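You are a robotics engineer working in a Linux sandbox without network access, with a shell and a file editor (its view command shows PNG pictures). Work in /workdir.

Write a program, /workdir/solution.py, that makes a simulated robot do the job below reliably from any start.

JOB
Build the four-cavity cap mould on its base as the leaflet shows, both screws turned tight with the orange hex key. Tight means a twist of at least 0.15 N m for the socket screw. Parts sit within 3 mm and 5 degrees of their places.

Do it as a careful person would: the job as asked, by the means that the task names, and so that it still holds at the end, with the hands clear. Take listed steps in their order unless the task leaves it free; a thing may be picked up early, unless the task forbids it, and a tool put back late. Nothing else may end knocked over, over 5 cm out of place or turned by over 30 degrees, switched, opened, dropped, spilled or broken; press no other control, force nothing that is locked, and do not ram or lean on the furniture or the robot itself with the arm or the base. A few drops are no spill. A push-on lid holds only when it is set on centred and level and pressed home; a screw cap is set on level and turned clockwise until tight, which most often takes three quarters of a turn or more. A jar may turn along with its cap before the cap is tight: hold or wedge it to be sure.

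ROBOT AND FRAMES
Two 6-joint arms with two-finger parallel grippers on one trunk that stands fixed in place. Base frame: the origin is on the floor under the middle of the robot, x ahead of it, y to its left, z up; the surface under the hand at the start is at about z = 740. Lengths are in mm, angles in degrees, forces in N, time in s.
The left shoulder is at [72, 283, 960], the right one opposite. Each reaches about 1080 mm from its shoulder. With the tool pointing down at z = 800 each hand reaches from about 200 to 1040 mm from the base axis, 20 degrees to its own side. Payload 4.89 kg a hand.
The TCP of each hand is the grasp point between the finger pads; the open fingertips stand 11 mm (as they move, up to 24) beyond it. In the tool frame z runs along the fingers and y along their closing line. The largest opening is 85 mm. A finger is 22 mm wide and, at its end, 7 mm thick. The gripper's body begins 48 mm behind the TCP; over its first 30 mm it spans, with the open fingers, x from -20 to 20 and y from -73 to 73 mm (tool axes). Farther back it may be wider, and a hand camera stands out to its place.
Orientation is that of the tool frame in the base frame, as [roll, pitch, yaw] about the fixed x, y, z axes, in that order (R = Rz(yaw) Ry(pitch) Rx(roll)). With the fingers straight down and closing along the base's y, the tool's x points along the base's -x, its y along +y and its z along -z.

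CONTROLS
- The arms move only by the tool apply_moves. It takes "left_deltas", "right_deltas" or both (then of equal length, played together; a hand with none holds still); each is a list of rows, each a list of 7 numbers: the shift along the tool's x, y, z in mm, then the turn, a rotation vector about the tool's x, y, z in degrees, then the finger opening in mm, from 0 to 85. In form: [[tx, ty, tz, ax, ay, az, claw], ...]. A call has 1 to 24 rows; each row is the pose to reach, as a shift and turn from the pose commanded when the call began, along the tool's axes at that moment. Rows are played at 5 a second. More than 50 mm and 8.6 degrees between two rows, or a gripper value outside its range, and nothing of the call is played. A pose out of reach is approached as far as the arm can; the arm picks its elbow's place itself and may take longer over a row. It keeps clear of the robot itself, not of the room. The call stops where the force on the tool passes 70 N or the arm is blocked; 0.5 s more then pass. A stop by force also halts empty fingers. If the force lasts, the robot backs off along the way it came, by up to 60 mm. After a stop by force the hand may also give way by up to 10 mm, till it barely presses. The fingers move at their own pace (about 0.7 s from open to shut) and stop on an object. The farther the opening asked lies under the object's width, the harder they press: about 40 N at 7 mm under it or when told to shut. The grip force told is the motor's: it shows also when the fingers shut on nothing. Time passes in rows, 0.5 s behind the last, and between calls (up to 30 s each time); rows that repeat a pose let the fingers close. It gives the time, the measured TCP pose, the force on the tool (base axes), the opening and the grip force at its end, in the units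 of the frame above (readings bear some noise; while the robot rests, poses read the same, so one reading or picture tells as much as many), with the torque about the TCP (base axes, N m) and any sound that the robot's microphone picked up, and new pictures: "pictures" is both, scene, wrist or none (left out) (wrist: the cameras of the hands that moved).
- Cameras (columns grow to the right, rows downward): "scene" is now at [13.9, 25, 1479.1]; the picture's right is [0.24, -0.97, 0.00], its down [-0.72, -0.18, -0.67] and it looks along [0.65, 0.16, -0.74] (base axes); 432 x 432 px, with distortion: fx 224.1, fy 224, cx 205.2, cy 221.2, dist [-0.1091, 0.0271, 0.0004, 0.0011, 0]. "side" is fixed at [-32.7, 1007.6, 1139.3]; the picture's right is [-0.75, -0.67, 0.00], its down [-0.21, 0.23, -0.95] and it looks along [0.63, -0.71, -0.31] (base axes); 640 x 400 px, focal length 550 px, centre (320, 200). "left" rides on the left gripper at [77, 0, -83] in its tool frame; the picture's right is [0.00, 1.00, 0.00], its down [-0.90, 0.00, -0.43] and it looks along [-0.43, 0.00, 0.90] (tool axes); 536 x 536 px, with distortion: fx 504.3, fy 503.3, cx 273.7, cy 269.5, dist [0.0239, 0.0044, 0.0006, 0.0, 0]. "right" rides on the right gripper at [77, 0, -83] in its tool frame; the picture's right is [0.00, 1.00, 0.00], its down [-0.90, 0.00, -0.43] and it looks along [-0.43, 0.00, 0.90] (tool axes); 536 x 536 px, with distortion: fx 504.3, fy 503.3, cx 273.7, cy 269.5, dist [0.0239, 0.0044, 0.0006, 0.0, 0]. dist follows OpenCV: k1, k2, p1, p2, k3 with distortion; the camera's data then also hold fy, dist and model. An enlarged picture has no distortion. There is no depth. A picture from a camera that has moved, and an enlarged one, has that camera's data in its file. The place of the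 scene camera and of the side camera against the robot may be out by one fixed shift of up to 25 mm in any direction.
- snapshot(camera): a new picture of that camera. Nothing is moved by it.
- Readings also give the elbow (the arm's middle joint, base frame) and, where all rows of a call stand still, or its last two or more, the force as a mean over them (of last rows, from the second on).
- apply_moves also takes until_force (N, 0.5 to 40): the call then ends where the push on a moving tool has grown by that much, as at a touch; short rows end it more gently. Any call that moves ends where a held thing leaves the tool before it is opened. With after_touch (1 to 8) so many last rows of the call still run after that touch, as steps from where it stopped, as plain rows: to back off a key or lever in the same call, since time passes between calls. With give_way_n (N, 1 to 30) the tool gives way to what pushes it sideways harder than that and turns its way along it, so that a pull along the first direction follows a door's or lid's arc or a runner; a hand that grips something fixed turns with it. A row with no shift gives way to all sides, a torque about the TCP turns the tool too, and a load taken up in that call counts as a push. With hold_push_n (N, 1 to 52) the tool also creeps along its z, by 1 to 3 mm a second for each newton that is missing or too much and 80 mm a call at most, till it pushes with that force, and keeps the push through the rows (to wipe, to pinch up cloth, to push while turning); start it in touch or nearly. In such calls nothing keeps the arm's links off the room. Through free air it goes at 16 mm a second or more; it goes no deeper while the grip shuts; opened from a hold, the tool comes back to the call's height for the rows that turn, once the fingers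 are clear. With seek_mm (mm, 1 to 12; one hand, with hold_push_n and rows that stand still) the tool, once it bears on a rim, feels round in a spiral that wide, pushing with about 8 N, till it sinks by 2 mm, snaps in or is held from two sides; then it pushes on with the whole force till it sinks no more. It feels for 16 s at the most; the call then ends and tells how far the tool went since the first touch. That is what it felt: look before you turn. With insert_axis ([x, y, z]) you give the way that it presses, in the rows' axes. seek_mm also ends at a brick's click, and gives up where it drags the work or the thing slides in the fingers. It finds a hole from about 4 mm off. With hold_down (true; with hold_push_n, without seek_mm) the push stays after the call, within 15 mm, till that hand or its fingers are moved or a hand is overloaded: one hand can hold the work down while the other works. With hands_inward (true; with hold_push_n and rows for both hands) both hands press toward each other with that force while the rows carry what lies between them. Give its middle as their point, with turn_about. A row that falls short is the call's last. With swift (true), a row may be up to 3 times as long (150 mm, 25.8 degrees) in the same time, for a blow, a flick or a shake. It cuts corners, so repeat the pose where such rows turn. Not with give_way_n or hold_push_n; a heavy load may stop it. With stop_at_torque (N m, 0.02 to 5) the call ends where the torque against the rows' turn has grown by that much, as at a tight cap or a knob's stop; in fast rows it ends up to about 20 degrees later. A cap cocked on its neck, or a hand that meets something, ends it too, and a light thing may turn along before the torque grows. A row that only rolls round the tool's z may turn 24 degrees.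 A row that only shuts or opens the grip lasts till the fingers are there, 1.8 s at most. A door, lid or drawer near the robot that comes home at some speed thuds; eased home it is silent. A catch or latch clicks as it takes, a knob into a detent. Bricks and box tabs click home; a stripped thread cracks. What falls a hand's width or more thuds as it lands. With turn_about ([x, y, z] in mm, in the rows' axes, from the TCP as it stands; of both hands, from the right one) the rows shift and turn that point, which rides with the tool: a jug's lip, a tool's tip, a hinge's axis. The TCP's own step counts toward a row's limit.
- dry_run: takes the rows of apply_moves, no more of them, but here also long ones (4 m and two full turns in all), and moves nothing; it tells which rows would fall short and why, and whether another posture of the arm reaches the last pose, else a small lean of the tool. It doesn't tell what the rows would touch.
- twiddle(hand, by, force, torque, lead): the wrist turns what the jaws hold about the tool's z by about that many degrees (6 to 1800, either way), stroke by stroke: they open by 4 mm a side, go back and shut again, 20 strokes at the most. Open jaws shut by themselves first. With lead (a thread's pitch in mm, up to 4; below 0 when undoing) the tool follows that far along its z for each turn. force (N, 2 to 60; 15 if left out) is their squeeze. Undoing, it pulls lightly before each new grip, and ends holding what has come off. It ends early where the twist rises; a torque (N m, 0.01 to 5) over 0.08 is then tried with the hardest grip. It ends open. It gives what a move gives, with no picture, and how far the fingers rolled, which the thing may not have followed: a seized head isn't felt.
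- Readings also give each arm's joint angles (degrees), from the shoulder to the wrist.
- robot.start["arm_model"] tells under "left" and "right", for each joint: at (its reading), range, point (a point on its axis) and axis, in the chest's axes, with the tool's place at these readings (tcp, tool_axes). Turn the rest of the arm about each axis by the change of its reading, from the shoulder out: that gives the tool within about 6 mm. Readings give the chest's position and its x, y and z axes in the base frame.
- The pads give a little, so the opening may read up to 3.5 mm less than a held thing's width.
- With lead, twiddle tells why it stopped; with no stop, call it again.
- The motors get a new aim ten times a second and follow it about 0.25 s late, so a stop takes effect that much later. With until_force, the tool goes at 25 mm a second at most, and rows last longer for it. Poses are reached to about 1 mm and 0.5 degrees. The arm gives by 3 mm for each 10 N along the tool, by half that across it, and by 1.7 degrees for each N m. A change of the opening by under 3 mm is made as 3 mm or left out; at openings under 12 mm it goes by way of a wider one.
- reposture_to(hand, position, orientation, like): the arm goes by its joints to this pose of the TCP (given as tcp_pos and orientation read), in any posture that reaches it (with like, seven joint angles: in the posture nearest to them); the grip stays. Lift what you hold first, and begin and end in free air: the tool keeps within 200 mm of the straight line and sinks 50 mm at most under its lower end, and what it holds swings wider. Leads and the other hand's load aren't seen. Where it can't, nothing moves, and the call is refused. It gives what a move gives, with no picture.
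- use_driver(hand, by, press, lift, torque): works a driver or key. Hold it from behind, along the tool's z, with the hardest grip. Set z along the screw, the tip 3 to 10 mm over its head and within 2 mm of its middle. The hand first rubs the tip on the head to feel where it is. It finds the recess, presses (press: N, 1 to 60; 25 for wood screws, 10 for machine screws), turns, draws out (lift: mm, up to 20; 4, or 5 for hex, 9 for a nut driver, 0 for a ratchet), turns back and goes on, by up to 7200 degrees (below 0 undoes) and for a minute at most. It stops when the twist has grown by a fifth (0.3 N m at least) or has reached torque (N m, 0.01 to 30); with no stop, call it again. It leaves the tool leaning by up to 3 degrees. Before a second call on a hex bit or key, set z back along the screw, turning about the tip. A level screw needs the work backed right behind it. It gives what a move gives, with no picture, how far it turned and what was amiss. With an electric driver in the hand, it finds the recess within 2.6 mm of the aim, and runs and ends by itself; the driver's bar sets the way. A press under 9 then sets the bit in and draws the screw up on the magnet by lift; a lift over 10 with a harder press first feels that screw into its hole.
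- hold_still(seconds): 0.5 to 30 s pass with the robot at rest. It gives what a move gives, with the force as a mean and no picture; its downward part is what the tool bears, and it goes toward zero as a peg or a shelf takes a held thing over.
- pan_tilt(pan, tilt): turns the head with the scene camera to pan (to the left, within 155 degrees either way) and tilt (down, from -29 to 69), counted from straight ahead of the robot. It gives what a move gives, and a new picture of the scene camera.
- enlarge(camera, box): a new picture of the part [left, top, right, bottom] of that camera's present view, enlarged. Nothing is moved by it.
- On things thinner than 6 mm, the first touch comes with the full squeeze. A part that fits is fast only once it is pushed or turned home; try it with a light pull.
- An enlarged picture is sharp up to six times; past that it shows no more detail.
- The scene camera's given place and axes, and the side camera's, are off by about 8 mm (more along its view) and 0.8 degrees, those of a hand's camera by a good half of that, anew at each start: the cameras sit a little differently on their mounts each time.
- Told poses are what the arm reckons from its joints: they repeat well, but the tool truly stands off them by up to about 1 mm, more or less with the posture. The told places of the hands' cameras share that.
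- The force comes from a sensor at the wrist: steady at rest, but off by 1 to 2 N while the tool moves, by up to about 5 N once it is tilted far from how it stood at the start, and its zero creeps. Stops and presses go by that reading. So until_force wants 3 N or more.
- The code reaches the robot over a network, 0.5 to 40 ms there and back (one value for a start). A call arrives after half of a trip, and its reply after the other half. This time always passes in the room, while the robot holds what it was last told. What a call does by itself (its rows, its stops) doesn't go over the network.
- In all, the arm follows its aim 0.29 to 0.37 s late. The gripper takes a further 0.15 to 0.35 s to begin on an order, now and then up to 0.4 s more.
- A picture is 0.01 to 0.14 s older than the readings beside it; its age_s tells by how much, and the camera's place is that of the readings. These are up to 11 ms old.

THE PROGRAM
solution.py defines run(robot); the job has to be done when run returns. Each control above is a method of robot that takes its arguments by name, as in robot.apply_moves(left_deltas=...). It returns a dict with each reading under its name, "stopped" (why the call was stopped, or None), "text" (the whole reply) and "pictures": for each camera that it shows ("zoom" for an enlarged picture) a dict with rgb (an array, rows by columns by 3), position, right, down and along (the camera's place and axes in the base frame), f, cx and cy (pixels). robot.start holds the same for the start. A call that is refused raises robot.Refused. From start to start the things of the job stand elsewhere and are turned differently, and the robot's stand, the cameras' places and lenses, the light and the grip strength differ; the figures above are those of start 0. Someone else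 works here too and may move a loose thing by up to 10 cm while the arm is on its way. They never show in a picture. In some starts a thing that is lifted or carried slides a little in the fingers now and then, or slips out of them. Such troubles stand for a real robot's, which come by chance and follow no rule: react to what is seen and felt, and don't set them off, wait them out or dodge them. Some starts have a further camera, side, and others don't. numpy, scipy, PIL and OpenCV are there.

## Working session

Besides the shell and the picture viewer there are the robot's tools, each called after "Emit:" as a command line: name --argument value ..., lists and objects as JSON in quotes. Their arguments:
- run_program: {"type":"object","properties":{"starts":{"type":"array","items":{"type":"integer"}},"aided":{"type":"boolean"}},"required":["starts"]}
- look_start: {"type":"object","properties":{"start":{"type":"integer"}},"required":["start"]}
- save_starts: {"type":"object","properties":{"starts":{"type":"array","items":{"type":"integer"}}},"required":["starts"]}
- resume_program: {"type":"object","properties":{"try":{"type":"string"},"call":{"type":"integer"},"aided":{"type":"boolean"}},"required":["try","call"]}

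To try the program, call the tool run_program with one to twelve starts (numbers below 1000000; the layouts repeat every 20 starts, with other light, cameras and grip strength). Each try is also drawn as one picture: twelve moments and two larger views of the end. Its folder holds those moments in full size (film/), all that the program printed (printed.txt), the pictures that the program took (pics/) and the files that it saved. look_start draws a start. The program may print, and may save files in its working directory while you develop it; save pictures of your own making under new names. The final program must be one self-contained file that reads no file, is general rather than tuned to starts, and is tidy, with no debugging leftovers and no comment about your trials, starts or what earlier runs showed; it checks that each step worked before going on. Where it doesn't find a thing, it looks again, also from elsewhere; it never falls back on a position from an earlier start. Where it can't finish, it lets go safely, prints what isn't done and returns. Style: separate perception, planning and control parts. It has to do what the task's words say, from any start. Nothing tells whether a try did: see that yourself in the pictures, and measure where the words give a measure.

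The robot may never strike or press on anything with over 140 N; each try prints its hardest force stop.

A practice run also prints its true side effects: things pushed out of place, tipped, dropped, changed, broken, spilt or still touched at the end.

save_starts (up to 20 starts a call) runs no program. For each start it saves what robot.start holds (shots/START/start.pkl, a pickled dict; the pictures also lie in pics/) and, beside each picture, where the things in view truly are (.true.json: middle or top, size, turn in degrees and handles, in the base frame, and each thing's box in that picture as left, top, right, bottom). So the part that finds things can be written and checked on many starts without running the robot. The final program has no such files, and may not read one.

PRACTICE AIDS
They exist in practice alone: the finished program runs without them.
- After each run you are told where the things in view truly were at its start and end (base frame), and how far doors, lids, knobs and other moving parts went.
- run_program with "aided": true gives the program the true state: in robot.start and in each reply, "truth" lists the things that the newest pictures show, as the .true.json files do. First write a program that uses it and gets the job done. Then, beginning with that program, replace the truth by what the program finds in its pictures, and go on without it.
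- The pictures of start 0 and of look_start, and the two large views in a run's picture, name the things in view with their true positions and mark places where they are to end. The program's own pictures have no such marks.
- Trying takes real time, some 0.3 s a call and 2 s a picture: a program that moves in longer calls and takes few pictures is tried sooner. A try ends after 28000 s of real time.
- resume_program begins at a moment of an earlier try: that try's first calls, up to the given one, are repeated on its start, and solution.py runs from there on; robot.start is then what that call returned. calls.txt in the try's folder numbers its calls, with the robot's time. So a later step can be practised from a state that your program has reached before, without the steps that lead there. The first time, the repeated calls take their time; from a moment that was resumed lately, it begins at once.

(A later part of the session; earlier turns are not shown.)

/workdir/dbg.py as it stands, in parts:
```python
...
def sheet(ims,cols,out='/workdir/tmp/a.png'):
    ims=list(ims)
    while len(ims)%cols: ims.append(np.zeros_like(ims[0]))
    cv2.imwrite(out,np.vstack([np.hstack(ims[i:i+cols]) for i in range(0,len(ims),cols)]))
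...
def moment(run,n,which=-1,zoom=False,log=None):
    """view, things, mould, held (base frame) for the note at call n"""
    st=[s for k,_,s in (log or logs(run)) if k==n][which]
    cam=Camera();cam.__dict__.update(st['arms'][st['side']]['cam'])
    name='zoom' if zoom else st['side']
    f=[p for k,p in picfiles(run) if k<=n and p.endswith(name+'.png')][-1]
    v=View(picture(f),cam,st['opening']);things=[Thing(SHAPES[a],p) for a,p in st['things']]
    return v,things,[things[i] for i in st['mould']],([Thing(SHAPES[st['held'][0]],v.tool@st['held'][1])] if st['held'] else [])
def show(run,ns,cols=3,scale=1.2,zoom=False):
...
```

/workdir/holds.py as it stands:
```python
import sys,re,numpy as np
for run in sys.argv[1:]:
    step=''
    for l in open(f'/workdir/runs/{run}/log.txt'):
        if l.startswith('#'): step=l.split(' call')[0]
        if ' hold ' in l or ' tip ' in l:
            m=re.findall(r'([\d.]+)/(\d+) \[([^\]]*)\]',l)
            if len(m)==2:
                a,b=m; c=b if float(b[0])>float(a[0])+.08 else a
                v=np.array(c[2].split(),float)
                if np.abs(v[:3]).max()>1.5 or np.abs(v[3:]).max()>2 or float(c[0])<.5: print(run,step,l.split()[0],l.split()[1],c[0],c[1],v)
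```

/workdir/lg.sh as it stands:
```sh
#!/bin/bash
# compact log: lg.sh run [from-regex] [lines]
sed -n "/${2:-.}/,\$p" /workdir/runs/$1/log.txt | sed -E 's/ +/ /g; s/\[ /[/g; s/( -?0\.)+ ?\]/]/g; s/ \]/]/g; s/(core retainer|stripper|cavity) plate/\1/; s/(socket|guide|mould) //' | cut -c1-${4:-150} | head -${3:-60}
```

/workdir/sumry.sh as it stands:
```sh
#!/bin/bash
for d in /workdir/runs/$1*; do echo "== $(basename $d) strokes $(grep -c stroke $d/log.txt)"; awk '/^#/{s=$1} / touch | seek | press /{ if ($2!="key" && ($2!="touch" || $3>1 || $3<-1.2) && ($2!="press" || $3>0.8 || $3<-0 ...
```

Emit:
run_program --starts '[100,101,102,103,104,105,106,107,108,109,110,111]'

```text
start 100: the program ran to its end; ended at 1431 s after 814 calls; force stops 0; side effects: none; picture: runs/039_start100/film.png
truly, at the start (base frame, mm): mould base middle [563.0, 207.0, 752.0], turned -105.0 degrees; core retainer plate middle [362.0, 450.0, 746.0], turned -89.0 degrees; stripper plate middle [524.0, 554.0, 746.0], turned -99.0 degrees; cavity plate middle [722.0, 572.0, 753.0], turned 76.0 degrees; core middle [688.0, 46.0, 764.0], turned 9.0 degrees; stripper ring middle [373.0, -118.0, 746.0], turned 98.0 degrees; core middle [347.0, 146.0, 764.0], turned -172.0 degrees; stripper ring middle [706.0, -229.0, 746.0], turned -107.0 degrees; core middle [431.0, -9.0, 764.0], turned 103.0 degrees; stripper ring middle [504.0, -53.0, 746.0], turned -118.0 degrees; core middle [419.0, -257.0, 764.0], turned 45.0 degrees; stripper ring middle [504.0, -205.0, 746.0], turned -47.0 degrees; guide pillar middle [615.0, -20.0, 783.0], turned -90.0 degrees; guide bush middle [410.0, 243.0, 756.0], turned 140.0 degrees; guide pillar middle [615.0, -60.0, 783.0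], turned -90.0 degrees; guide bush middle [695.0, -29.0, 756.0], turned 23.0 degrees
truly, at the end (base frame, mm): mould base middle [563.0, 207.0, 752.0], turned -105.0 degrees; core retainer plate middle [562.0, 207.0, 771.0], turned -105.0 degrees; stripper plate middle [563.0, 206.0, 783.0], turned -105.0 degrees; cavity plate middle [563.0, 207.0, 802.0], turned 75.0 degrees; core middle [557.0, 186.0, 783.0], turned 99.0 degrees; stripper ring middle [557.0, 186.0, 791.0], turned -144.0 degrees; core middle [547.0, 146.0, 783.0], turned -82.0 degrees; stripper ring middle [579.0, 268.0, 791.0], turned -59.0 degrees; core middle [568.0, 227.0, 783.0], turned -152.0 degrees; stripper ring middle [547.0, 146.0, 791.0], turned -12.0 degrees; core middle [579.0, 268.0, 783.0], turned 165.0 degrees; stripper ring middle [568.0, 227.0, 791.0], turned 73.0 degrees; guide pillar middle [592.0, 320.0, 783.0], turned 15.0 degrees; guide bush middle [533.0, 93.0, 809.0], turned -146.0 degrees; guide pillar middle [533.0, 93.0, 783.0], turned -104.0 degrees; guide bush middle [592.0, 320.0, 809.0], turned 128.0 degrees
core is not where it was; key has slid in fingers; cavity plate caught at one end; locating ring slipped out of fingers; The mould is built. | seeks 0 | real 2675 s

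start 101: the program ran to its end; ended at 2158 s after 1099 calls; force stops 0; side effects: none; picture: runs/039_start101/film.png
truly, at the start (base frame, mm): mould base middle [453.0, 212.0, 752.0], turned -90.0 degrees; core retainer plate middle [269.0, 523.0, 746.0], turned 97.0 degrees; stripper plate middle [394.0, 550.0, 746.0], turned -88.0 degrees; cavity plate middle [629.0, 508.0, 753.0], turned -165.0 degrees; core middle [293.0, 287.0, 764.0], turned 48.0 degrees; stripper ring middle [566.0, 224.0, 746.0], turned -103.0 degrees; core middle [306.0, -164.0, 764.0], turned -10.0 degrees; stripper ring middle [267.0, 177.0, 746.0], turned 39.0 degrees; core middle [374.0, 29.0, 764.0], turned 84.0 degrees; stripper ring middle [337.0, 98.0, 746.0], turned -6.0 degrees; core middle [588.0, -155.0, 764.0], turned 157.0 degrees; stripper ring middle [428.0, -66.0, 746.0], turned -27.0 degrees; guide pillar middle [516.0, -31.0, 783.0], turned -93.0 degrees; guide bush middle [272.0, -116.0, 756.0], turned 71.0 degrees; guide pillar middle [514.0, -71.0, 783.0], turned -93.0 degrees; guide bush middle [227.0, -194.0, 756.0], turned 86.0 degrees
truly, at the end (base frame, mm): mould base middle [453.0, 212.0, 752.0], turned -90.0 degrees; core retainer plate middle [453.0, 211.0, 771.0], turned 90.0 degrees; stripper plate middle [453.0, 212.0, 783.0], turned -90.0 degrees; cavity plate middle [454.0, 212.0, 802.0], turned 91.0 degrees; core middle [454.0, 149.0, 783.0], turned 53.0 degrees; stripper ring middle [454.0, 149.0, 791.0], turned 167.0 degrees; core middle [453.0, 275.0, 783.0], turned -33.0 degrees; stripper ring middle [453.0, 233.0, 791.0], turned -18.0 degrees; core middle [453.0, 190.0, 783.0], turned 128.0 degrees; stripper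 ring middle [454.0, 191.0, 791.0], turned -67.0 degrees; core middle [453.0, 232.0, 783.0], turned -103.0 degrees; stripper ring middle [453.0, 275.0, 791.0], turned 94.0 degrees; guide pillar middle [454.0, 95.0, 784.0], turned -169.0 degrees; guide bush middle [452.0, 329.0, 809.0], turned -153.0 degrees; guide pillar middle [453.0, 329.0, 784.0], turned -79.0 degrees; guide bush middle [455.0, 95.0, 809.0], turned 178.0 degrees
socket screw does not go home; guide pillar does not go home; guide pillar does not go home; guide pillar does not go home; guide pillar does not go home; guide pillar does not go home; The mould is built. | seeks 25 | real 4059 s

start 102: the program ran to its end; ended at 1659 s after 962 calls; force stops 0; side effects: none; picture: runs/039_start102/film.png
truly, at the start (base frame, mm): mould base middle [381.0, 87.0, 752.0], turned -31.0 degrees; core retainer plate middle [285.0, 435.0, 746.0], turned -94.0 degrees; stripper plate middle [446.0, 429.0, 746.0], turned 89.0 degrees; cavity plate middle [576.0, 420.0, 753.0], turned -85.0 degrees; core middle [374.0, -102.0, 764.0], turned -10.0 degrees; stripper ring middle [196.0, -125.0, 746.0], turned -6.0 degrees; core middle [446.0, -158.0, 764.0], turned -162.0 degrees; stripper ring middle [315.0, -104.0, 746.0], turned 85.0 degrees; core middle [469.0, -347.0, 764.0], turned 74.0 degrees; stripper ring middle [254.0, -253.0, 746.0], turned 24.0 degrees; core middle [382.0, -256.0, 764.0], turned -125.0 degrees; stripper ring middle [589.0, -25.0, 746.0], turned -165.0 degrees; guide pillar middle [526.0, -96.0, 783.0], turned -94.0 degrees; guide bush middle [274.0, -191.0, 756.0], turned 20.0 degrees; guide pillar middle [523.0, -136.0, 783.0], turned -94.0 degrees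; guide bush middle [654.0, -160.0, 756.0], turned -85.0 degrees
truly, at the end (base frame, mm): mould base middle [381.0, 86.0, 752.0], turned -31.0 degrees; core retainer plate middle [381.0, 86.0, 771.0], turned 149.0 degrees; stripper plate middle [382.0, 86.0, 783.0], turned -31.0 degrees; cavity plate middle [576.0, 420.0, 753.0], turned -85.0 degrees; core middle [435.0, 54.0, 783.0], turned 4.0 degrees; stripper ring middle [196.0, -125.0, 746.0], turned -6.0 degrees; core middle [399.0, 76.0, 783.0], turned -102.0 degrees; stripper ring middle [327.0, 119.0, 791.0], turned 103.0 degrees; core middle [327.0, 119.0, 783.0], turned 14.0 degrees; stripper ring middle [254.0, -253.0, 746.0], turned 24.0 degrees; core middle [363.0, 97.0, 783.0], turned -95.0 degrees; stripper ring middle [589.0, -25.0, 746.0], turned -165.0 degrees; guide pillar middle [281.0, 147.0, 784.0], turned -88.0 degrees; guide bush middle [274.0, -191.0, 756.0], turned 20.0 degrees; guide pillar middle [481.0, 26.0, 783.0], turned -31.0 degrees; guide bush middle [654.0, -160.0, 756.0], turned -85.0 degrees
core slipped out of fingers; key has slid in fingers; hex key was not seen in holder; stripper ring is not where it was; stripper ring is not where it was; stripper ring is not where it was; stripper ring is not where it was; stripper ring is not where it was; stripper ring is not where it was; stripper ring is not where it was; Stopped: stripper ring is not where it was | seeks 1 | real 2982 s

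start 103: the program ran to its end; ended at 1080 s after 641 calls; force stops 0; side effects: none; picture: runs/039_start103/film.png
truly, at the start (base frame, mm): mould base middle [514.0, 312.0, 752.0], turned -91.0 degrees; core retainer plate middle [302.0, 552.0, 746.0], turned 79.0 degrees; stripper plate middle [446.0, 649.0, 746.0], turned -89.0 degrees; cavity plate middle [545.0, 640.0, 753.0], turned -100.0 degrees; core middle [450.0, 42.0, 764.0], turned -141.0 degrees; stripper ring middle [646.0, 309.0, 746.0], turned -178.0 degrees; core middle [636.0, 200.0, 764.0], turned -73.0 degrees; stripper ring middle [418.0, 266.0, 746.0], turned -64.0 degrees; core middle [367.0, 74.0, 764.0], turned -107.0 degrees; stripper ring middle [395.0, 337.0, 746.0], turned 118.0 degrees; core middle [674.0, 133.0, 764.0], turned -92.0 degrees; stripper ring middle [453.0, -220.0, 746.0], turned -68.0 degrees; guide pillar middle [565.0, 114.0, 783.0], turned -86.0 degrees; guide bush middle [388.0, 134.0, 756.0], turned -73.0 degrees; guide pillar middle [568.0, 74.0, 783.0], turned -86.0 degrees; guide bush middle [315.0, 332.0, 756.0], turned -37.0 degrees
truly, at the end (base frame, mm): mould base middle [514.0, 312.0, 752.0], turned -92.0 degrees; core retainer plate middle [514.0, 313.0, 771.0], turned 88.0 degrees; stripper plate middle [514.0, 313.0, 783.0], turned -92.0 degrees; cavity plate middle [515.0, 313.0, 802.0], turned -92.0 degrees; core middle [515.0, 333.0, 783.0], turned -22.0 degrees; stripper ring middle [515.0, 333.0, 791.0], turned -90.0 degrees; core middle [512.0, 250.0, 783.0], turned -148.0 degrees; stripper ring middle [513.0, 250.0, 791.0], turned 24.0 degrees; core middle [516.0, 375.0, 783.0], turned 11.0 degrees; stripper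 ring middle [514.0, 291.0, 791.0], turned -167.0 degrees; core middle [514.0, 291.0, 783.0], turned 11.0 degrees; stripper ring middle [517.0, 375.0, 791.0], turned 67.0 degrees; guide pillar middle [518.0, 429.0, 784.0], turned 12.0 degrees; guide bush middle [519.0, 430.0, 809.0], turned 44.0 degrees; guide pillar middle [511.0, 195.0, 783.0], turned -92.0 degrees; guide bush middle [511.0, 195.0, 809.0], turned -114.0 degrees
cavity plate caught at one end; The mould is built. | seeks 0 | real 2227 s

start 104: the program ran to its end; ended at 1127 s after 662 calls; force stops 0; side effects: none; picture: runs/039_start104/film.png
truly, at the start (base frame, mm): mould base middle [510.0, 128.0, 752.0], turned -89.0 degrees; core retainer plate middle [306.0, 473.0, 746.0], turned -93.0 degrees; stripper plate middle [414.0, 448.0, 746.0], turned -84.0 degrees; cavity plate middle [555.0, 490.0, 753.0], turned 97.0 degrees; core middle [335.0, 105.0, 764.0], turned 37.0 degrees; stripper ring middle [427.0, -374.0, 746.0], turned -99.0 degrees; core middle [403.0, 25.0, 764.0], turned 160.0 degrees; stripper ring middle [374.0, -202.0, 746.0], turned -146.0 degrees; core middle [238.0, 102.0, 764.0], turned -8.0 degrees; stripper ring middle [586.0, -179.0, 746.0], turned -12.0 degrees; core middle [289.0, -14.0, 764.0], turned -178.0 degrees; stripper ring middle [309.0, -389.0, 746.0], turned -170.0 degrees; guide pillar middle [497.0, -145.0, 783.0], turned -86.0 degrees; guide bush middle [417.0, -120.0, 756.0], turned 116.0 degrees; guide pillar middle [500.0, -185.0, 783.0], turned -86.0 degrees; guide bush middle [305.0, -244.0, 756.0], turned -1.0 degrees
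truly, at the end (base frame, mm): mould base middle [510.0, 128.0, 752.0], turned -89.0 degrees; core retainer plate middle [510.0, 128.0, 771.0], turned 90.0 degrees; stripper plate middle [511.0, 128.0, 783.0], turned -89.0 degrees; cavity plate middle [511.0, 128.0, 802.0], turned 91.0 degrees; core middle [511.0, 107.0, 783.0], turned -22.0 degrees; stripper ring middle [510.0, 149.0, 791.0], turned 8.0 degrees; core middle [511.0, 65.0, 783.0], turned 102.0 degrees; stripper ring middle [511.0, 107.0, 791.0], turned -174.0 degrees; core middle [510.0, 191.0, 783.0], turned -67.0 degrees; stripper ring middle [511.0, 65.0, 791.0], turned -85.0 degrees; core middle [510.0, 149.0, 783.0], turned -73.0 degrees; stripper ring middle [510.0, 191.0, 791.0], turned -65.0 degrees; guide pillar middle [511.0, 11.0, 784.0], turned -135.0 degrees; guide bush middle [512.0, 12.0, 809.0], turned 74.0 degrees; guide pillar middle [509.0, 245.0, 784.0], turned -92.0 degrees; guide bush middle [510.0, 245.0, 809.0], turned -31.0 degrees
The mould is built. | seeks 1 | real 2313 s

start 105: the program ran to its end; ended at 1737 s after 985 calls; force stops 0; side effects: none; picture: runs/039_start105/film.png
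truly, at the start (base frame, mm): mould base middle [465.0, 250.0, 752.0], turned -4.0 degrees; core retainer plate middle [346.0, 526.0, 746.0], turned -91.0 degrees; stripper plate middle [472.0, 484.0, 746.0], turned -101.0 degrees; cavity plate middle [684.0, 482.0, 753.0], turned -18.0 degrees; core middle [442.0, 65.0, 764.0], turned 143.0 degrees; stripper ring middle [495.0, 6.0, 746.0], turned -169.0 degrees; core middle [338.0, 138.0, 764.0], turned -126.0 degrees; stripper ring middle [365.0, -1.0, 746.0], turned 134.0 degrees; core middle [474.0, -127.0, 764.0], turned -170.0 degrees; stripper ring middle [655.0, -129.0, 746.0], turned -84.0 degrees; core middle [364.0, -74.0, 764.0], turned -79.0 degrees; stripper ring middle [588.0, -351.0, 746.0], turned 176.0 degrees; guide pillar middle [565.0, -70.0, 783.0], turned -90.0 degrees; guide bush middle [591.0, 80.0, 756.0], turned 144.0 degrees; guide pillar middle [565.0, -110.0, 783.0], turned -90.0 degrees; guide bush middle [321.0, -220.0, 756.0], turned -166.0 degrees
truly, at the end (base frame, mm): mould base middle [465.0, 250.0, 752.0], turned -4.0 degrees; core retainer plate middle [464.0, 250.0, 771.0], turned 176.0 degrees; stripper plate middle [465.0, 250.0, 783.0], turned 176.0 degrees; cavity plate middle [465.0, 250.0, 802.0], turned -4.0 degrees; core middle [486.0, 248.0, 783.0], turned -137.0 degrees; stripper ring middle [402.0, 254.0, 791.0], turned -141.0 degrees; core middle [528.0, 245.0, 783.0], turned -103.0 degrees; stripper ring middle [444.0, 251.0, 791.0], turned 174.0 degrees; core middle [402.0, 254.0, 783.0], turned -127.0 degrees; stripper ring middle [486.0, 248.0, 791.0], turned -109.0 degrees; core middle [444.0, 251.0, 783.0], turned -39.0 degrees; stripper ring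 middle [528.0, 245.0, 791.0], turned -69.0 degrees; guide pillar middle [581.0, 241.0, 784.0], turned -64.0 degrees; guide bush middle [348.0, 259.0, 809.0], turned 155.0 degrees; guide pillar middle [348.0, 258.0, 784.0], turned -4.0 degrees; guide bush middle [581.0, 241.0, 809.0], turned -114.0 degrees
core slipped out of fingers; core slipped out of fingers; core slipped out of fingers; socket screw is not where it was; cavity plate caught at one end; cavity plate caught at one end; The mould is built. | seeks 3 | real 3210 s

start 106: the program ran to its end; ended at 1283 s after 742 calls; force stops 0; side effects: none; picture: runs/039_start106/film.png
truly, at the start (base frame, mm): mould base middle [511.0, 185.0, 752.0], turned -95.0 degrees; core retainer plate middle [366.0, 428.0, 746.0], turned 92.0 degrees; stripper plate middle [471.0, 546.0, 746.0], turned -95.0 degrees; cavity plate middle [597.0, 504.0, 753.0], turned -99.0 degrees; core middle [377.0, 80.0, 764.0], turned 93.0 degrees; stripper ring middle [350.0, -255.0, 746.0], turned 79.0 degrees; core middle [396.0, 15.0, 764.0], turned 121.0 degrees; stripper ring middle [493.0, -165.0, 746.0], turned -100.0 degrees; core middle [320.0, 94.0, 764.0], turned -149.0 degrees; stripper ring middle [408.0, -221.0, 746.0], turned 29.0 degrees; core middle [624.0, 97.0, 764.0], turned 112.0 degrees; stripper ring middle [556.0, -154.0, 746.0], turned 131.0 degrees; guide pillar middle [636.0, -24.0, 783.0], turned -81.0 degrees; guide bush middle [625.0, 262.0, 756.0], turned 57.0 degrees; guide pillar middle [642.0, -63.0, 783.0], turned -81.0 degrees; guide bush middle [407.0, 252.0, 756.0], turned -125.0 degrees
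truly, at the end (base frame, mm): mould base middle [511.0, 185.0, 752.0], turned -95.0 degrees; core retainer plate middle [511.0, 185.0, 771.0], turned 85.0 degrees; stripper plate middle [511.0, 186.0, 783.0], turned -95.0 degrees; cavity plate middle [512.0, 186.0, 802.0], turned -95.0 degrees; core middle [506.0, 123.0, 783.0], turned 28.0 degrees; stripper ring middle [517.0, 248.0, 791.0], turned 41.0 degrees; core middle [513.0, 206.0, 783.0], turned -125.0 degrees; stripper ring middle [510.0, 165.0, 791.0], turned -149.0 degrees; core middle [517.0, 248.0, 783.0], turned -35.0 degrees; stripper ring middle [513.0, 206.0, 791.0], turned 113.0 degrees; core middle [510.0, 164.0, 783.0], turned 31.0 degrees; stripper ring middle [506.0, 123.0, 791.0], turned -137.0 degrees; guide pillar middle [521.0, 302.0, 783.0], turned 25.0 degrees; guide bush middle [521.0, 303.0, 809.0], turned 142.0 degrees; guide pillar middle [501.0, 69.0, 784.0], turned -95.0 degrees; guide bush middle [502.0, 69.0, 809.0], turned 141.0 degrees
key has slid in fingers; The mould is built. | seeks 0 | real 2500 s

start 107: the program ran to its end; ended at 1173 s after 663 calls; force stops 0; side effects: none; picture: runs/039_start107/film.png
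truly, at the start (base frame, mm): mould base middle [392.0, 184.0, 752.0], turned 168.0 degrees; core retainer plate middle [301.0, 434.0, 746.0], turned 89.0 degrees; stripper plate middle [474.0, 522.0, 746.0], turned -79.0 degrees; cavity plate middle [607.0, 444.0, 753.0], turned -83.0 degrees; core middle [372.0, -214.0, 764.0], turned 99.0 degrees; stripper ring middle [601.0, 203.0, 746.0], turned 13.0 degrees; core middle [614.0, -15.0, 764.0], turned -26.0 degrees; stripper ring middle [303.0, -61.0, 746.0], turned 67.0 degrees; core middle [630.0, -133.0, 764.0], turned -64.0 degrees; stripper ring middle [270.0, -4.0, 746.0], turned -3.0 degrees; core middle [530.0, -331.0, 764.0], turned -79.0 degrees; stripper ring middle [470.0, 16.0, 746.0], turned -89.0 degrees; guide pillar middle [565.0, -70.0, 783.0], turned -90.0 degrees; guide bush middle [433.0, -352.0, 756.0], turned 129.0 degrees; guide pillar middle [565.0, -110.0, 783.0], turned -90.0 degrees; guide bush middle [526.0, 21.0, 756.0], turned 44.0 degrees
truly, at the end (base frame, mm): mould base middle [392.0, 184.0, 752.0], turned 167.0 degrees; core retainer plate middle [392.0, 184.0, 771.0], turned -12.0 degrees; stripper plate middle [392.0, 184.0, 783.0], turned 168.0 degrees; cavity plate middle [393.0, 184.0, 802.0], turned 168.0 degrees; core middle [372.0, 188.0, 783.0], turned 146.0 degrees; stripper ring middle [413.0, 179.0, 791.0], turned 15.0 degrees; core middle [454.0, 170.0, 783.0], turned -68.0 degrees; stripper ring middle [454.0, 170.0, 791.0], turned 98.0 degrees; core middle [413.0, 179.0, 783.0], turned -76.0 degrees; stripper ring middle [372.0, 188.0, 791.0], turned 33.0 degrees; core middle [331.0, 197.0, 783.0], turned -136.0 degrees; stripper ring middle [331.0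, 197.0, 791.0], turned -87.0 degrees; guide pillar middle [278.0, 209.0, 784.0], turned -72.0 degrees; guide bush middle [507.0, 159.0, 809.0], turned 175.0 degrees; guide pillar middle [507.0, 159.0, 784.0], turned -12.0 degrees; guide bush middle [279.0, 210.0, 809.0], turned 62.0 degrees
The mould is built. | seeks 0 | real 2309 s

start 108: the program ran to its end; ended at 1214 s after 682 calls; force stops 0; side effects: none; picture: runs/039_start108/film.png
truly, at the start (base frame, mm): mould base middle [459.0, 278.0, 752.0], turned -89.0 degrees; core retainer plate middle [253.0, 723.0, 746.0], turned -99.0 degrees; stripper plate middle [395.0, 613.0, 746.0], turned -93.0 degrees; cavity plate middle [566.0, 677.0, 753.0], turned 60.0 degrees; core middle [553.0, 373.0, 764.0], turned 136.0 degrees; stripper ring middle [340.0, 393.0, 746.0], turned -83.0 degrees; core middle [306.0, 160.0, 764.0], turned 0.0 degrees; stripper ring middle [335.0, 2.0, 746.0], turned -71.0 degrees; core middle [389.0, 81.0, 764.0], turned 14.0 degrees; stripper ring middle [225.0, 136.0, 746.0], turned -177.0 degrees; core middle [251.0, -153.0, 764.0], turned 178.0 degrees; stripper ring middle [296.0, 71.0, 746.0], turned 176.0 degrees; guide pillar middle [518.0, 82.0, 783.0], turned -96.0 degrees; guide bush middle [641.0, -24.0, 756.0], turned 156.0 degrees; guide pillar middle [514.0, 42.0, 783.0], turned -96.0 degrees; guide bush middle [259.0, -9.0, 756.0], turned -74.0 degrees
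truly, at the end (base frame, mm): mould base middle [459.0, 278.0, 752.0], turned -89.0 degrees; core retainer plate middle [459.0, 279.0, 771.0], turned -89.0 degrees; stripper plate middle [459.0, 278.0, 783.0], turned -89.0 degrees; cavity plate middle [459.0, 278.0, 802.0], turned 91.0 degrees; core middle [460.0, 215.0, 783.0], turned 47.0 degrees; stripper ring middle [460.0, 215.0, 791.0], turned 159.0 degrees; core middle [459.0, 299.0, 783.0], turned -59.0 degrees; stripper ring middle [458.0, 341.0, 791.0], turned 47.0 degrees; core middle [459.0, 257.0, 783.0], turned -45.0 degrees; stripper ring middle [459.0, 299.0, 791.0], turned -74.0 degrees; core middle [458.0, 341.0, 783.0], turned 163.0 degrees; stripper ring middle [460.0, 257.0, 791.0], turned -64.0 degrees; guide pillar middle [457.0, 395.0, 783.0], turned 16.0 degrees; guide bush middle [457.0, 395.0, 809.0], turned 126.0 degrees; guide pillar middle [461.0, 161.0, 784.0], turned -90.0 degrees; guide bush middle [461.0, 161.0, 809.0], turned -118.0 degrees
core is not where it was; The mould is built. | seeks 0 | real 2362 s

start 109: the program ran to its end; ended at 1130 s after 658 calls; force stops 0; side effects: none; picture: runs/039_start109/film.png
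truly, at the start (base frame, mm): mould base middle [429.0, 94.0, 752.0], turned -90.0 degrees; core retainer plate middle [255.0, 412.0, 746.0], turned -74.0 degrees; stripper plate middle [391.0, 417.0, 746.0], turned -89.0 degrees; cavity plate middle [554.0, 360.0, 753.0], turned -97.0 degrees; core middle [552.0, -15.0, 764.0], turned -170.0 degrees; stripper ring middle [272.0, -93.0, 746.0], turned -173.0 degrees; core middle [260.0, 123.0, 764.0], turned 88.0 degrees; stripper ring middle [567.0, 59.0, 746.0], turned 13.0 degrees; core middle [400.0, -249.0, 764.0], turned -150.0 degrees; stripper ring middle [257.0, 35.0, 746.0], turned 18.0 degrees; core middle [307.0, -252.0, 764.0], turned -5.0 degrees; stripper ring middle [246.0, -235.0, 746.0], turned -114.0 degrees; guide pillar middle [497.0, -106.0, 783.0], turned -66.0 degrees; guide bush middle [336.0, 120.0, 756.0], turned 80.0 degrees; guide pillar middle [514.0, -143.0, 783.0], turned -66.0 degrees; guide bush middle [267.0, -20.0, 756.0], turned 143.0 degrees
truly, at the end (base frame, mm): mould base middle [429.0, 94.0, 752.0], turned -90.0 degrees; core retainer plate middle [430.0, 94.0, 771.0], turned 90.0 degrees; stripper plate middle [430.0, 94.0, 783.0], turned -90.0 degrees; cavity plate middle [430.0, 94.0, 802.0], turned -90.0 degrees; core middle [430.0, 73.0, 783.0], turned 130.0 degrees; stripper ring middle [430.0, 115.0, 791.0], turned 141.0 degrees; core middle [430.0, 31.0, 783.0], turned 29.0 degrees; stripper ring middle [430.0, 31.0, 791.0], turned -44.0 degrees; core middle [429.0, 115.0, 783.0], turned -179.0 degrees; stripper ring middle [430.0, 73.0, 791.0], turned -26.0 degrees; core middle [429.0, 157.0, 783.0], turned -35.0 degrees; stripper ring middle [430.0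, 157.0, 791.0], turned -161.0 degrees; guide pillar middle [430.0, -23.0, 784.0], turned -121.0 degrees; guide bush middle [431.0, -23.0, 809.0], turned -9.0 degrees; guide pillar middle [430.0, 211.0, 783.0], turned -90.0 degrees; guide bush middle [430.0, 212.0, 809.0], turned 99.0 degrees
The mould is built. | seeks 0 | real 2264 s

start 110: the program ran to its end; ended at 1413 s after 794 calls; force stops 0; side effects: none; picture: runs/039_start110/film.png
truly, at the start (base frame, mm): mould base middle [489.0, 202.0, 752.0], turned 119.0 degrees; core retainer plate middle [270.0, 485.0, 746.0], turned -95.0 degrees; stripper plate middle [393.0, 559.0, 746.0], turned -82.0 degrees; cavity plate middle [590.0, 604.0, 753.0], turned 135.0 degrees; core middle [364.0, -9.0, 764.0], turned -89.0 degrees; stripper ring middle [268.0, 125.0, 746.0], turned -9.0 degrees; core middle [220.0, -119.0, 764.0], turned 109.0 degrees; stripper ring middle [251.0, 29.0, 746.0], turned -85.0 degrees; core middle [310.0, -85.0, 764.0], turned 87.0 degrees; stripper ring middle [389.0, -93.0, 746.0], turned 50.0 degrees; core middle [250.0, -181.0, 764.0], turned -127.0 degrees; stripper ring middle [329.0, 110.0, 746.0], turned 115.0 degrees; guide pillar middle [532.0, -12.0, 783.0], turned -97.0 degrees; guide bush middle [307.0, 190.0, 756.0], turned 75.0 degrees; guide pillar middle [527.0, -52.0, 783.0], turned -97.0 degrees; guide bush middle [308.0, 280.0, 756.0], turned 87.0 degrees
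truly, at the end (base frame, mm): mould base middle [488.0, 202.0, 752.0], turned 119.0 degrees; core retainer plate middle [488.0, 202.0, 771.0], turned 118.0 degrees; stripper plate middle [488.0, 202.0, 783.0], turned -62.0 degrees; cavity plate middle [489.0, 201.0, 802.0], turned 118.0 degrees; core middle [518.0, 146.0, 783.0], turned -105.0 degrees; stripper ring middle [498.0, 183.0, 791.0], turned 5.0 degrees; core middle [479.0, 220.0, 783.0], turned -118.0 degrees; stripper ring middle [479.0, 220.0, 791.0], turned -116.0 degrees; core middle [498.0, 183.0, 783.0], turned 70.0 degrees; core middle [459.0, 257.0, 783.0], turned -128.0 degrees; stripper ring middle [518.0, 146.0, 791.0], turned 82.0 degrees; guide pillar middle [433.0, 305.0, 784.0], turned -118.0 degrees; guide bush middle [434.0, 305.0, 809.0], turned 28.0 degrees; guide pillar middle [544.0, 99.0, 784.0], turned -73.0 degrees; guide bush middle [544.0, 98.0, 809.0], turned 24.0 degrees; sprue bush middle [488.0, 201.0, 816.0], turned -77.0 degrees
key has slid in fingers; key's tip was not made out; The mould is built. | seeks 5 | real 2660 s

start 111: the program ran to its end; ended at 1104 s after 644 calls; force stops 0; side effects: none; picture: runs/039_start111/film.png
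truly, at the start (base frame, mm): mould base middle [432.0, 231.0, 752.0], turned -90.0 degrees; core retainer plate middle [293.0, 360.0, 746.0], turned 88.0 degrees; stripper plate middle [323.0, 648.0, 746.0], turned -91.0 degrees; cavity plate middle [534.0, 587.0, 753.0], turned 75.0 degrees; core middle [219.0, 57.0, 764.0], turned -92.0 degrees; stripper ring middle [572.0, 252.0, 746.0], turned -150.0 degrees; core middle [382.0, -131.0, 764.0], turned -32.0 degrees; stripper ring middle [242.0, 191.0, 746.0], turned 175.0 degrees; core middle [477.0, -200.0, 764.0], turned 153.0 degrees; stripper ring middle [433.0, 6.0, 746.0], turned -140.0 degrees; core middle [278.0, -217.0, 764.0], turned 156.0 degrees; stripper ring middle [352.0, 13.0, 746.0], turned 124.0 degrees; guide pillar middle [532.0, 55.0, 783.0], turned -87.0 degrees; guide bush middle [553.0, 117.0, 756.0], turned -70.0 degrees; guide pillar middle [535.0, 15.0, 783.0], turned -87.0 degrees; guide bush middle [412.0, -55.0, 756.0], turned -14.0 degrees
truly, at the end (base frame, mm): mould base middle [432.0, 231.0, 752.0], turned -90.0 degrees; core retainer plate middle [432.0, 231.0, 771.0], turned 90.0 degrees; stripper plate middle [432.0, 232.0, 783.0], turned -90.0 degrees; cavity plate middle [432.0, 232.0, 802.0], turned 90.0 degrees; core middle [432.0, 168.0, 783.0], turned -2.0 degrees; stripper ring middle [433.0, 168.0, 791.0], turned 118.0 degrees; core middle [432.0, 210.0, 783.0], turned -77.0 degrees; stripper ring middle [432.0, 253.0, 791.0], turned 112.0 degrees; core middle [432.0, 252.0, 783.0], turned -131.0 degrees; stripper ring middle [433.0, 210.0, 791.0], turned -169.0 degrees; core middle [432.0, 295.0, 783.0], turned -55.0 degrees; stripper ring middle [432.0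, 295.0, 791.0], turned 76.0 degrees; guide pillar middle [432.0, 114.0, 784.0], turned -148.0 degrees; guide bush middle [433.0, 114.0, 809.0], turned -84.0 degrees; guide pillar middle [432.0, 348.0, 784.0], turned -91.0 degrees; guide bush middle [432.0, 349.0, 809.0], turned 120.0 degrees
The mould is built. | seeks 0 | real 2282 s
```

```bash
cd /workdir && ./lg.sh 039_start102 '^#14' 70
```

```text
#14 fit the stripper ring call 629 t 1168.8 left
 629 grasp left False 0 7 1.22
 632 refit stripper ring 0.91/167 [-1.26 0.78]
 634 refit stripper ring 0.90/167 [0. -0.54]
 640 refit base 0.67/542 [-1.76 -0.08]
 640 own 0.96/69 [0. -0.02 0. 0. 0. 0.01]
 640 trim stripper 0.77/210 [-0.17 -0.18 0. 0. 0. 0.02]
 641 hold stripper ring 0.86/167 [0.31 0.1 -0.15 0.02 -0.35] 0.86/167 [0.5 0.09 -0.39 0.05 -0.15]
 646 touch -0.25 [-0.3 0.3 0.7] [-0.56 -0.02]
 650 press -0.84
 653 trim stripper ring 0.88/109 [0.78 -0.2]
#15 fit the stripper ring call 653 t 1201.5 left
 653 grasp left False 0 7 2.82
 656 refit stripper ring 0.71/167 [-0.71 -0.23]
 658 refit stripper ring 0.39/167 [-0.02 0.13]
the stripper ring is not where it was; trying again
 683 examine stripper ring 0.80 [206.22 -125.48 748.58] [196.86 -125.08 746.86] 0.44
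 695 closer 0.78 0.59 [197.02 -124.94 746.93] 0.23
#15 fit the stripper ring call 695 t 1258.7 left
 695 grasp left False 0 7 2.92
 699 refit stripper ring 0.76/166 [-0.08 0.16]
 701 refit stripper ring 0.40/166 [-0.21 -0.16]
the stripper ring is not where it was; trying again
 726 examine stripper ring 0.79 [203.94 -131.43 748.58] [196.83 -124.96 746.91] 0.49
 738 closer 0.81 0.61 [196.79 -125.06 746.78] 0.27
#15 fit the stripper ring call 738 t 1319.7 left
 738 grasp left False 0 7 3.47
 742 refit stripper ring 0.73/166 [-0.48 0.1]
 744 refit stripper ring 0.41/166 [-0.03 0.18]
the stripper ring is not where it was; trying again
 769 examine stripper ring 0.79 [204.89 -126.97 748.58] [196.97 -124.98 747.04] 0.48
 781 closer 0.79 0.60 [196.87 -125.09 746.88] 0.11
#15 fit the stripper ring call 781 t 1383.8 left
 781 grasp left False 0 7 2.77
 785 refit stripper ring 0.75/167 [-0.21 0.09]
 787 refit stripper ring 0.40/167 [-0.16 0.01]
the stripper ring is not where it was; trying again
 812 examine stripper ring 0.78 [204.29 -128.38 748.58] [196.89 -124.92 746.85] 0.39
 824 closer 0.71 0.55 [196.9 -124.94 747.04] 0.07
#15 fit the stripper ring call 824 t 1445.8 left
 824 grasp left False 0 7 2.98
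 828 refit stripper ring 0.75/167 [-0.24 0.01]
 830 refit stripper ring 0.39/167 [-0.37 0.07]
the stripper ring is not where it was; trying again
 855 examine stripper ring 0.79 [204.3 -129.65 748.58] [196.85 -124.95 746.81] 0.52
 867 closer 0.76 0.58 [197.1 -125.08 746.95] 0.13
#15 fit the stripper ring call 867 t 1509.8 left
 867 grasp left False 0 7 2.92
 871 refit stripper ring 0.75/166 [0.18 0.21]
 873 refit stripper ring 0.40/166 [-0.22 -0.17]
the stripper ring is not where it was; trying again
 898 examine stripper ring 0.79 [205.25 -125.67 748.58] [196.95 -125.02 746.88] 0.37
 910 closer 0.81 0.61 [196.98 -124.94 746.92] 0.06
#15 fit the stripper ring call 910 t 1573.7 left
 910 grasp left False 0 7 2.93
 914 refit stripper ring 0.76/166 [-0.04 -0.05]
 916 refit stripper ring 0.39/166 [0.06 -0.03]
the stripper ring is not where it was; trying again
 941 examine stripper ring 0.78 [204.16 -129. 748.58] [196.88 -125.02 746.81] 0.11
 953 closer 0.76 0.59 [196.91 -125.01 746.63] 0.52
#15 fit the stripper ring call 953 t 1637.2 left
 953 grasp left False 0 7 2.94
 957 refit stripper ring 0.75/166 [-0.11 -0.04]
 959 refit stripper ring 0.39/166 [0.31 0.22]
Stopped: the stripper ring is not where it was. Not done: fit the stripper ring, fit the stripper ring, fit the stripper ring, fit the cavity, fit the
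```

```bash
cd /workdir && ./sumry.sh 039 2>&1 | cut -c1-600
```

```text
== 039_start100 strokes 13
#9 28.40; #17 press -2.02; 
   ! 754 stopped in row 5 (left hand): the held thing left the tool; the commanded pose is now the measured one
039_start100 #8 tighten a screw 268 tip 0.93 47 [-2.39 -0.71  0.    0.    0.    0.  ]
039_start100 #9 tighten a screw 344 tip 0.84 48 [5.55 0.25 0.   0.   0.   0.  ]
039_start100 #9 tighten a screw 393 tip 0.96 48 [-1.61  0.31  0.    0.    0.    0.  ]
039_start100 #18 fit the cavity plate 665 hold 0.95 86 [-0.12 -0.06  4.68 -0.06 -0.8   0.27]
== 039_start101 strokes 12
#6 8.17; #6 8.14; #6 seek 8.09; #6 8.29; #6 seek 6.08; #6 5.95; #6 seek 5.76; #6 5.76; #6 press -7.32; #11 19.71; #11 19.61; #11 seek 17.61; #11 17.61; #11 seek 15.92; #11 15.82; #11 seek 14.22; #11 14.22; #11 press 18.57; #11 press S18.47; #11 19.05; #11 19.05; #11 seek 17.45; #11 17.55; #11 seek 15.96; #11 15.96; #11 seek 14.39; #11 14.39; #11 press 18.61; #11 press S18.11; #11 18.67; #11 18.67; #11 seek -0.93; #12 19.90; #12 19.90; #12 seek 18.04; #12 18.25; #12 seek 16.43; #12 16.41; #12 seek 14.94; #12 14.93; #12 press 19.36; #12 press S18.96; #12 20.03; #12 20.03; #12 seek 17.74; #12 17.
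   ! 721 the left tool went since the first touch: [-2.0, 0.4, 0.3] | stopped in row 4 (left hand): the held thing left the tool; the commanded pose is now the measured o
039_start101 #6 fit the socket screw 201 hold 0.34 75 [  9.23  -0.52  -5.32   0.16 -16.38   0.  ]
039_start101 #6 fit the socket screw 207 hold 0.35 76 [ 0.38  0.06  0.01  0.13 -0.15  0.  ]
039_start101 #6 fit the socket screw 209 hold 0.35 76 [-0.04  0.1  -0.01  0.09 -0.1   0.  ]
039_start101 #6 fit the socket screw 212 hold 0.36 76 [-0.02  0.74  0.02 -0.04 -0.22  0.  ]
039_start101 #8 tighten a screw 330 tip 0.96 47 [-2.1  -0.81  0.    0.    0.    0.  ]
== 039_start102 strokes 11
#10 29.11; #10 29.02; #10 28.92; #12 18.28; #12 18.28; #12 seek -0.11; #14 press -0.84; 
   ! 98 stopped in row 6 (left hand): the held thing left the tool; the commanded pose is now the measured one
039_start102 #5 fit the core retainer plate 280 hold 0.85 179 [-0.25  0.09  7.19 -0.05 -0.17 -0.01]
039_start102 #8 tighten a screw 347 tip 0.77 48 [-6.73 -1.37  0.    0.    0.    0.  ]
039_start102 #13 fit the stripper plate 619 hold 0.77 201 [0.34 0.05 7.15 0.08 0.01 0.  ]
== 039_start103 strokes 10
#10 28.89; #14 press -0.93; #15 press -0.82; #19 -1.56; 
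039_start103 #8 tighten a screw 228 tip 0.94 48 [-2.27 -0.8   0.    0.    0.    0.  ]
== 039_start104 strokes 11
#11 18.79; #11 18.79; #11 seek 0.09; #14 press -0.94; #16 press -0.92; #17 press -1.03; 
039_start104 #8 tighten a screw 250 tip 0.94 47 [-2.83 -0.7   0.    0.    0.    0.  ]
039_start104 #11 fit the guide pillar 381 hold 0.64 103 [-1.61  0.32 -0.15  0.02  1.32  0.  ]
== 039_start105 strokes 12
#1 2.37; #1 2.11; #1 seek 1.34; #1 1.34; #4 7.26; #4 1.90; #4 1.84; #4 seek 2.12; #4 2.42; #4 seek 2.08; #4 1.38; #14 press -0.98; #15 press -0.88; #16 19.54; #16 press -1.48; #17 -1.24; #17 press -1.12; 
   ! 101 stopped in row 5 (left hand): the held thing left the tool; the commanded pose is now the measured one
   ! 147 stopped in row 3 (left hand): the held thing left the tool; the commanded pose is now the measured one
   ! 230 stopped in row 3 (left hand): the held thing left the tool; the commanded pose is now the measured one
   ! 773 stopped in row 3 (left hand): the held thing left the tool; the commanded pose is now the measured one
039_start105 #8 tighten a screw 506 tip 0.94 47 [-2.21 -0.06  0.    0.    0.    0.  ]
039_start105 #16 fit the stripper ring 760 hold 0.78 166 [ 1.91  0.06  0.51 -0.13  1.47  0.  ]
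039_start105 #16 fit the stripper ring 766 hold 0.83 166 [-1.64 -0.15  2.36  0.08 -1.34  0.  ]
== 039_start106 strokes 12
#8 28.99; #8 28.99; #10 29.21; #10 29.21; #10 29.09; #10 29.09; #14 press -0.95; #15 press -1.05; #16 press -0.85; #17 2.13; #18 7.19; #20 -1.32; 
039_start106 #5 fit the core retainer plate 192 hold 0.88 185 [ 0.17 -0.13  4.61  0.01 -0.1   0.1 ]
039_start106 #8 tighten a screw 255 tip 0.69 48 [-2.61 -0.8   0.    0.    0.    0.  ]
039_start106 #8 tighten a screw 295 tip 0.58 45 [-5.38 -0.25  0.    0.    0.    0.  ]
039_start106 #9 tighten a screw 382 tip 0.93 48 [-4.63  0.04  0.    0.    0.    0.  ]
039_start106 #9 tighten a screw 395 tip 0.95 47 [-4.55 -0.03  0.    0.    0.    0.  ]
== 039_start107 strokes 14
#14 press -0.83; 
== 039_start108 strokes 11

039_start108 #8 tighten a screw 272 tip 0.93 47 [-2.52 -0.3   0.    0.    0.    0.  ]
== 039_start109 strokes 11
#4 5.32; #21 10.83; 
039_start109 #8 tighten a screw 254 tip 0.93 48 [-2.41 -0.98  0.    0.    0.    0.  ]
== 039_start110 strokes 11
#9 29.02; #9 29.03; #9 29.09; #9 29.09; #9 28.99; #9 28.99; #9 29.00; #9 29.00; #9 28.69; #9 28.69; #9 29.05; #9 29.05; #9 28.83; #9 28.83; #9 seek 27.78; #9 27.89; #9 seek 26.85; #9 26.74; #9 seek -3.01; #9 -3.21; #11 18.68; #11 18.28; #11 seek 0.08; #12 2.17; #12 2.16; #12 seek 1.49; #12 1.49; #15 press -0.86; #16 press -0.86; 
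039_start110 #8 tighten a screw 241 tip 0.92 48 [-2.59 -0.62  0.    0.    0.    0.  ]
039_start110 #9 tighten a screw 305 tip 0.92 45 [-2.62  0.    0.    0.    0.    0.  ]
039_start110 #9 tighten a screw 327 tip 0.91 45 [-1.59 -0.19  0.    0.    0.    0.  ]
039_start110 #9 tighten a screw 375 tip 0.17 45 [-7.4  -4.85  0.    0.    0.    0.  ]
039_start110 #9 tighten a screw 376 hold 0.90 75 [  1.68  -0.21  12.34  -0.08 -15.55   0.3 ]
039_start110 #9 tighten a screw 377 tip 0.07 44 [-1.88 -2.78  0.    0.    0.    0.  ]
039_start110 #9 tighten a screw 383 tip 0.10 43 [1.29 1.55 0.   0.   0.   0.  ]
039_start110 #9 tighten a screw 384 hold 0.89 76 [-1.16  0.15  7.41  0.02 -1.82 -0.23]
039_start110 #9 tighten a screw 385 tip 0.10 43 [2.58 1.66 0.   0.   0.   0.  ]
039_start110 #9 tighten a screw 462 tip 0.94 47 [-1.56  0.47  0.    0.    0.    0.  ]
039_start110 #9 tighten a screw 475 tip 0.93 48 [-4.96 -0.53  0.    0.    0.    0.  ]
039_start110 #18 fit the cavity plate 694 hold 0.91 76 [ 0.22 -0.13  3.09  0.06  0.22  0.06]
== 039_start111 strokes 11
#14 press -1.22; #15 press -1.33; #16 press -1.33; #17 press -1.53; #20 -2.01; #20 press -0.84; 
```

```bash
cd /workdir && python3 - <<'E'
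from dbg import *
ims=show('039_start102',[656,658],cols=0,scale=1)
v,*_=moment('039_start102',658);ims.append(v.rgb[...,::-1].copy())
ims+=show('039_start101',[201,207],cols=0,scale=1,zoom=True)
v,*_=moment('039_start101',201,zoom=True);ims.append(v.rgb[...,::-1].copy())
ims=[cv2.resize(i,(536,536)) for i in ims]
sheet(ims,3)
E
./lg.sh 039_start101 '^#6' 32;./lg.sh 039_start101 '^#11' 60
```

```text
#6 fit the screw call 186 t 348.1 left
 186 grasp left False 0 7 1.50
 192 refit screw 0.81/93 [-0.48 0.46]
 194 refit screw 0.82/97 [-0.09 0.05]
 200 refit base 0.85/304 [0.31 0.04 0. 0. 0. -0.08]
 200 own 0.96/75 [0.16 -0.04 0. 0. 0. -0.03]
 200 trim core retainer 0.82/128 [0.44 0.33 0. 0. 0. -0.06]
 201 hold screw 0.13/98 [-0.53 1.46 -0.04 -0.31 -0.05] 0.34/75 [9.23 -0.52 -5.32 0.16 -16.38]
 206 touch 8.17 [0.5 0.3 1.1] [0.3 0.3]
 207 hold screw 0.35/76 [0.38 0.06 0.01 0.13 -0.15] 0.40/86 [1.51 0.12 -2.62 0.12 1.85]
 208 touch 8.14 [0.5 0.4 1.8] [0.4 -0.1]
 209 hold screw 0.35/76 [-0.04 0.1 -0.01 0.09 -0.1] 0.39/86 [1.04 0.15 -2.5 0. 2.17]
 210 seek 8.09 [2.47 -1.87]
 211 touch 8.29 [0.4 0.1 1.4] [3.67 -1.27]
 212 hold screw 0.36/76 [-0.02 0.74 0.02 -0.04 -0.22] 0.39/75 [1.46 0.76 -4.32 -0.05 -4.54]
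 213 seek 6.08 [-2.86 8.82]
 214 touch 5.95 [1.2 0. 0.3] [-2.86 8.92]
 215 seek 5.76 [-0.66 8.02]
 216 touch 5.76 [0.4 0.4] [-0.66 8.02]
 220 press -7.32
the screw does not go home; trying again
 247 examine screw 0.63 [451.72 424.91 747.98] [451.35 419.18 745.38] 79.54
 259 closer 0.63 [451.51 419.52 745.6] 79.13
 259 grasp left False 9 12 14.39
 262 refit screw 0.72/97 [-0.58 -0.01 0.36 0.21 0. 0.33]
 264 refit screw 0.71/92 [0.03 0.48 -0.02 0.04 0. 0.06]
 271 hold screw 0.72/83 [0.03 0.22 -0.08 0.09 -0.51] 0.72/83 [0.68 0.24 -1.05 0.1 -0.36]
 276 grasp left False 0 7 1.51
 279 refit screw 0.81/93 [-1.35 0.29 -0.01]
 281 refit screw 0.82/97 [-0.29 0.02]
 287 refit base 0.68/305 [-0.16 1.45 0. 0. 0. -1.04]
 287 own 0.95/73 [-0.14 -1.3 0. 0. 0. 0.78]
#11 fit the pillar call 464 t 913.5 left
 464 grasp left False 0 7 1.83
 467 refit holder 0.82/560 [0.17 0.08 0. 0. 0. -0.03]
 467 own 0.92/267 [0.12 0.04 0. 0. 0. -0.01]
 467 trim pillar 0.68/75 [0.1 0.16 0. 0.09 -0.02]
 469 refit holder 0.77/445 [-0.37 -0.2 0. 0. 0. 0.01]
 469 own 0.88/187 [-0.38 -0.22]
 469 trim pillar 0.63/75 [0.02 0.02 0. 0.01 -0.05]
 475 refit base 0.74/522 [-0.45 -0.53 0. 0. 0. -0.01]
 475 own 0.90/145 [-0.29 -0.55 0. 0. 0. -0.02]
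 475 trim core retainer 0.79/131 [-0.39 0.07 0. 0. 0. 0.07]
 476 hold pillar 0.62/103 [-0.13 0.29 -0.01 0.42 -0.11] 0.63/103 [-0.69 0.26 0.67 0.4 0.12]
 481 touch 19.71 [-0.1 -1.4 0.4] [0.11 -0.35]
 482 touch 19.61 [0.2 -1.4 0.9] [0.31 -0.35]
 483 seek 17.61 [1.41 -0.65]
 484 touch 17.61 [-0.4 -1.8 0.8] [1.41 -0.85]
 485 seek 15.92 [0.91 0.75]
 486 touch 15.82 [2.6 -0.6 0.8] [0.71 0.25]
 487 seek 14.22 [1.81 -1.75]
 488 touch 14.22 [-1.4 1.5 1.5] [1.81 -1.95]
 492 press 18.57
 493 press seek 18.47
the pillar does not go home; trying again
 520 examine pillar 0.52 [452.31 327.68 837.98] [452.32 328.03 802.17] 0.91
 532 closer 0.65 0.66 [452.45 327.87 802.65] 179.20
 532 grasp left False 0 7 1.70
 535 refit pillar 0.63/83 [0.42 0.11]
 537 refit pillar 0.64/83 [-0.25]
 543 refit base 0.76/492 [-0.05 0.26 0. 0. 0. -0.02]
 543 own 0.90/144 [-0.04 0.22 0. 0. 0. -0.01]
 543 trim core retainer 0.76/134 [0.04 0.18 0. 0. 0. 0.03]
 544 hold pillar 0.62/103 [-0.09 0.3 0.02 0.43 -0.25] 0.62/103 [-1.09 0.24 1.21 0.39 0.16]
 549 touch 19.05 [0.6 -1.5 0.9] [0.3 -0.17]
 550 touch 19.05 [0.3 -1.7 1.5] [0.5 -0.27]
 551 seek 17.45 [1.9 0.73]
 552 touch 17.55 [-3.7 0.1 1.4] [1.9 0.83]
 553 seek 15.96 [0.4 4.33]
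 554 touch 15.96 [-0.8 -1.6 0.8] [0.4 4.23]
 555 seek 14.39 [0.3 0.13]
 556 touch 14.39 [-4.9 -0.2 2.2] [-0.1 0.33]
 560 press 18.61
 561 press seek 18.11
the pillar does not go home; trying again
 588 examine pillar 0.49 [450.59 331.75 837.98] [452.75 329.01 801.96] 0.39
 600 closer 0.69 0.70 [452.85 328.63 802.24] 179.30
 600 grasp left False 0 7 1.58
 603 refit pillar 0.65/83 [0.13 0.01]
 605 refit pillar 0.66/83 [0.18 0.01]
 611 refit base 0.81/284 [-0.31 -0.05 0. 0. 0. 0.03]
 611 own 0.96/77 [-0.41 -0.02 0. 0. 0. -0.03]
 611 trim core retainer 0.82/84 [0.22 -0.22 0. 0. 0. 0.01]
 612 hold pillar 0.71/103 [-0.19 0.25 -0.01 0.15 -0.08] 0.72/103 [-0.85 0.26 0.75 0.18 0.21]
 617 touch 18.67 [0.5 -1.8 0.7] [0.28 -0.12]
 618 touch 18.67 [0.3 -1.2 0.3] [0.28 -0.22]
 619 seek -0.93 [0.08 -0.92]
 620 touch -0.83 [0.6 -1.4 0.9] [0.18 -0.82]
 623 trim pillar 0.69/73 [1.45 0.23 0.01]
#11 fit the pillar call 623 t 1290.5 left
#12 fit the pillar call 623 t 1290.5 left
 623 grasp left False 0 7 1.23
```

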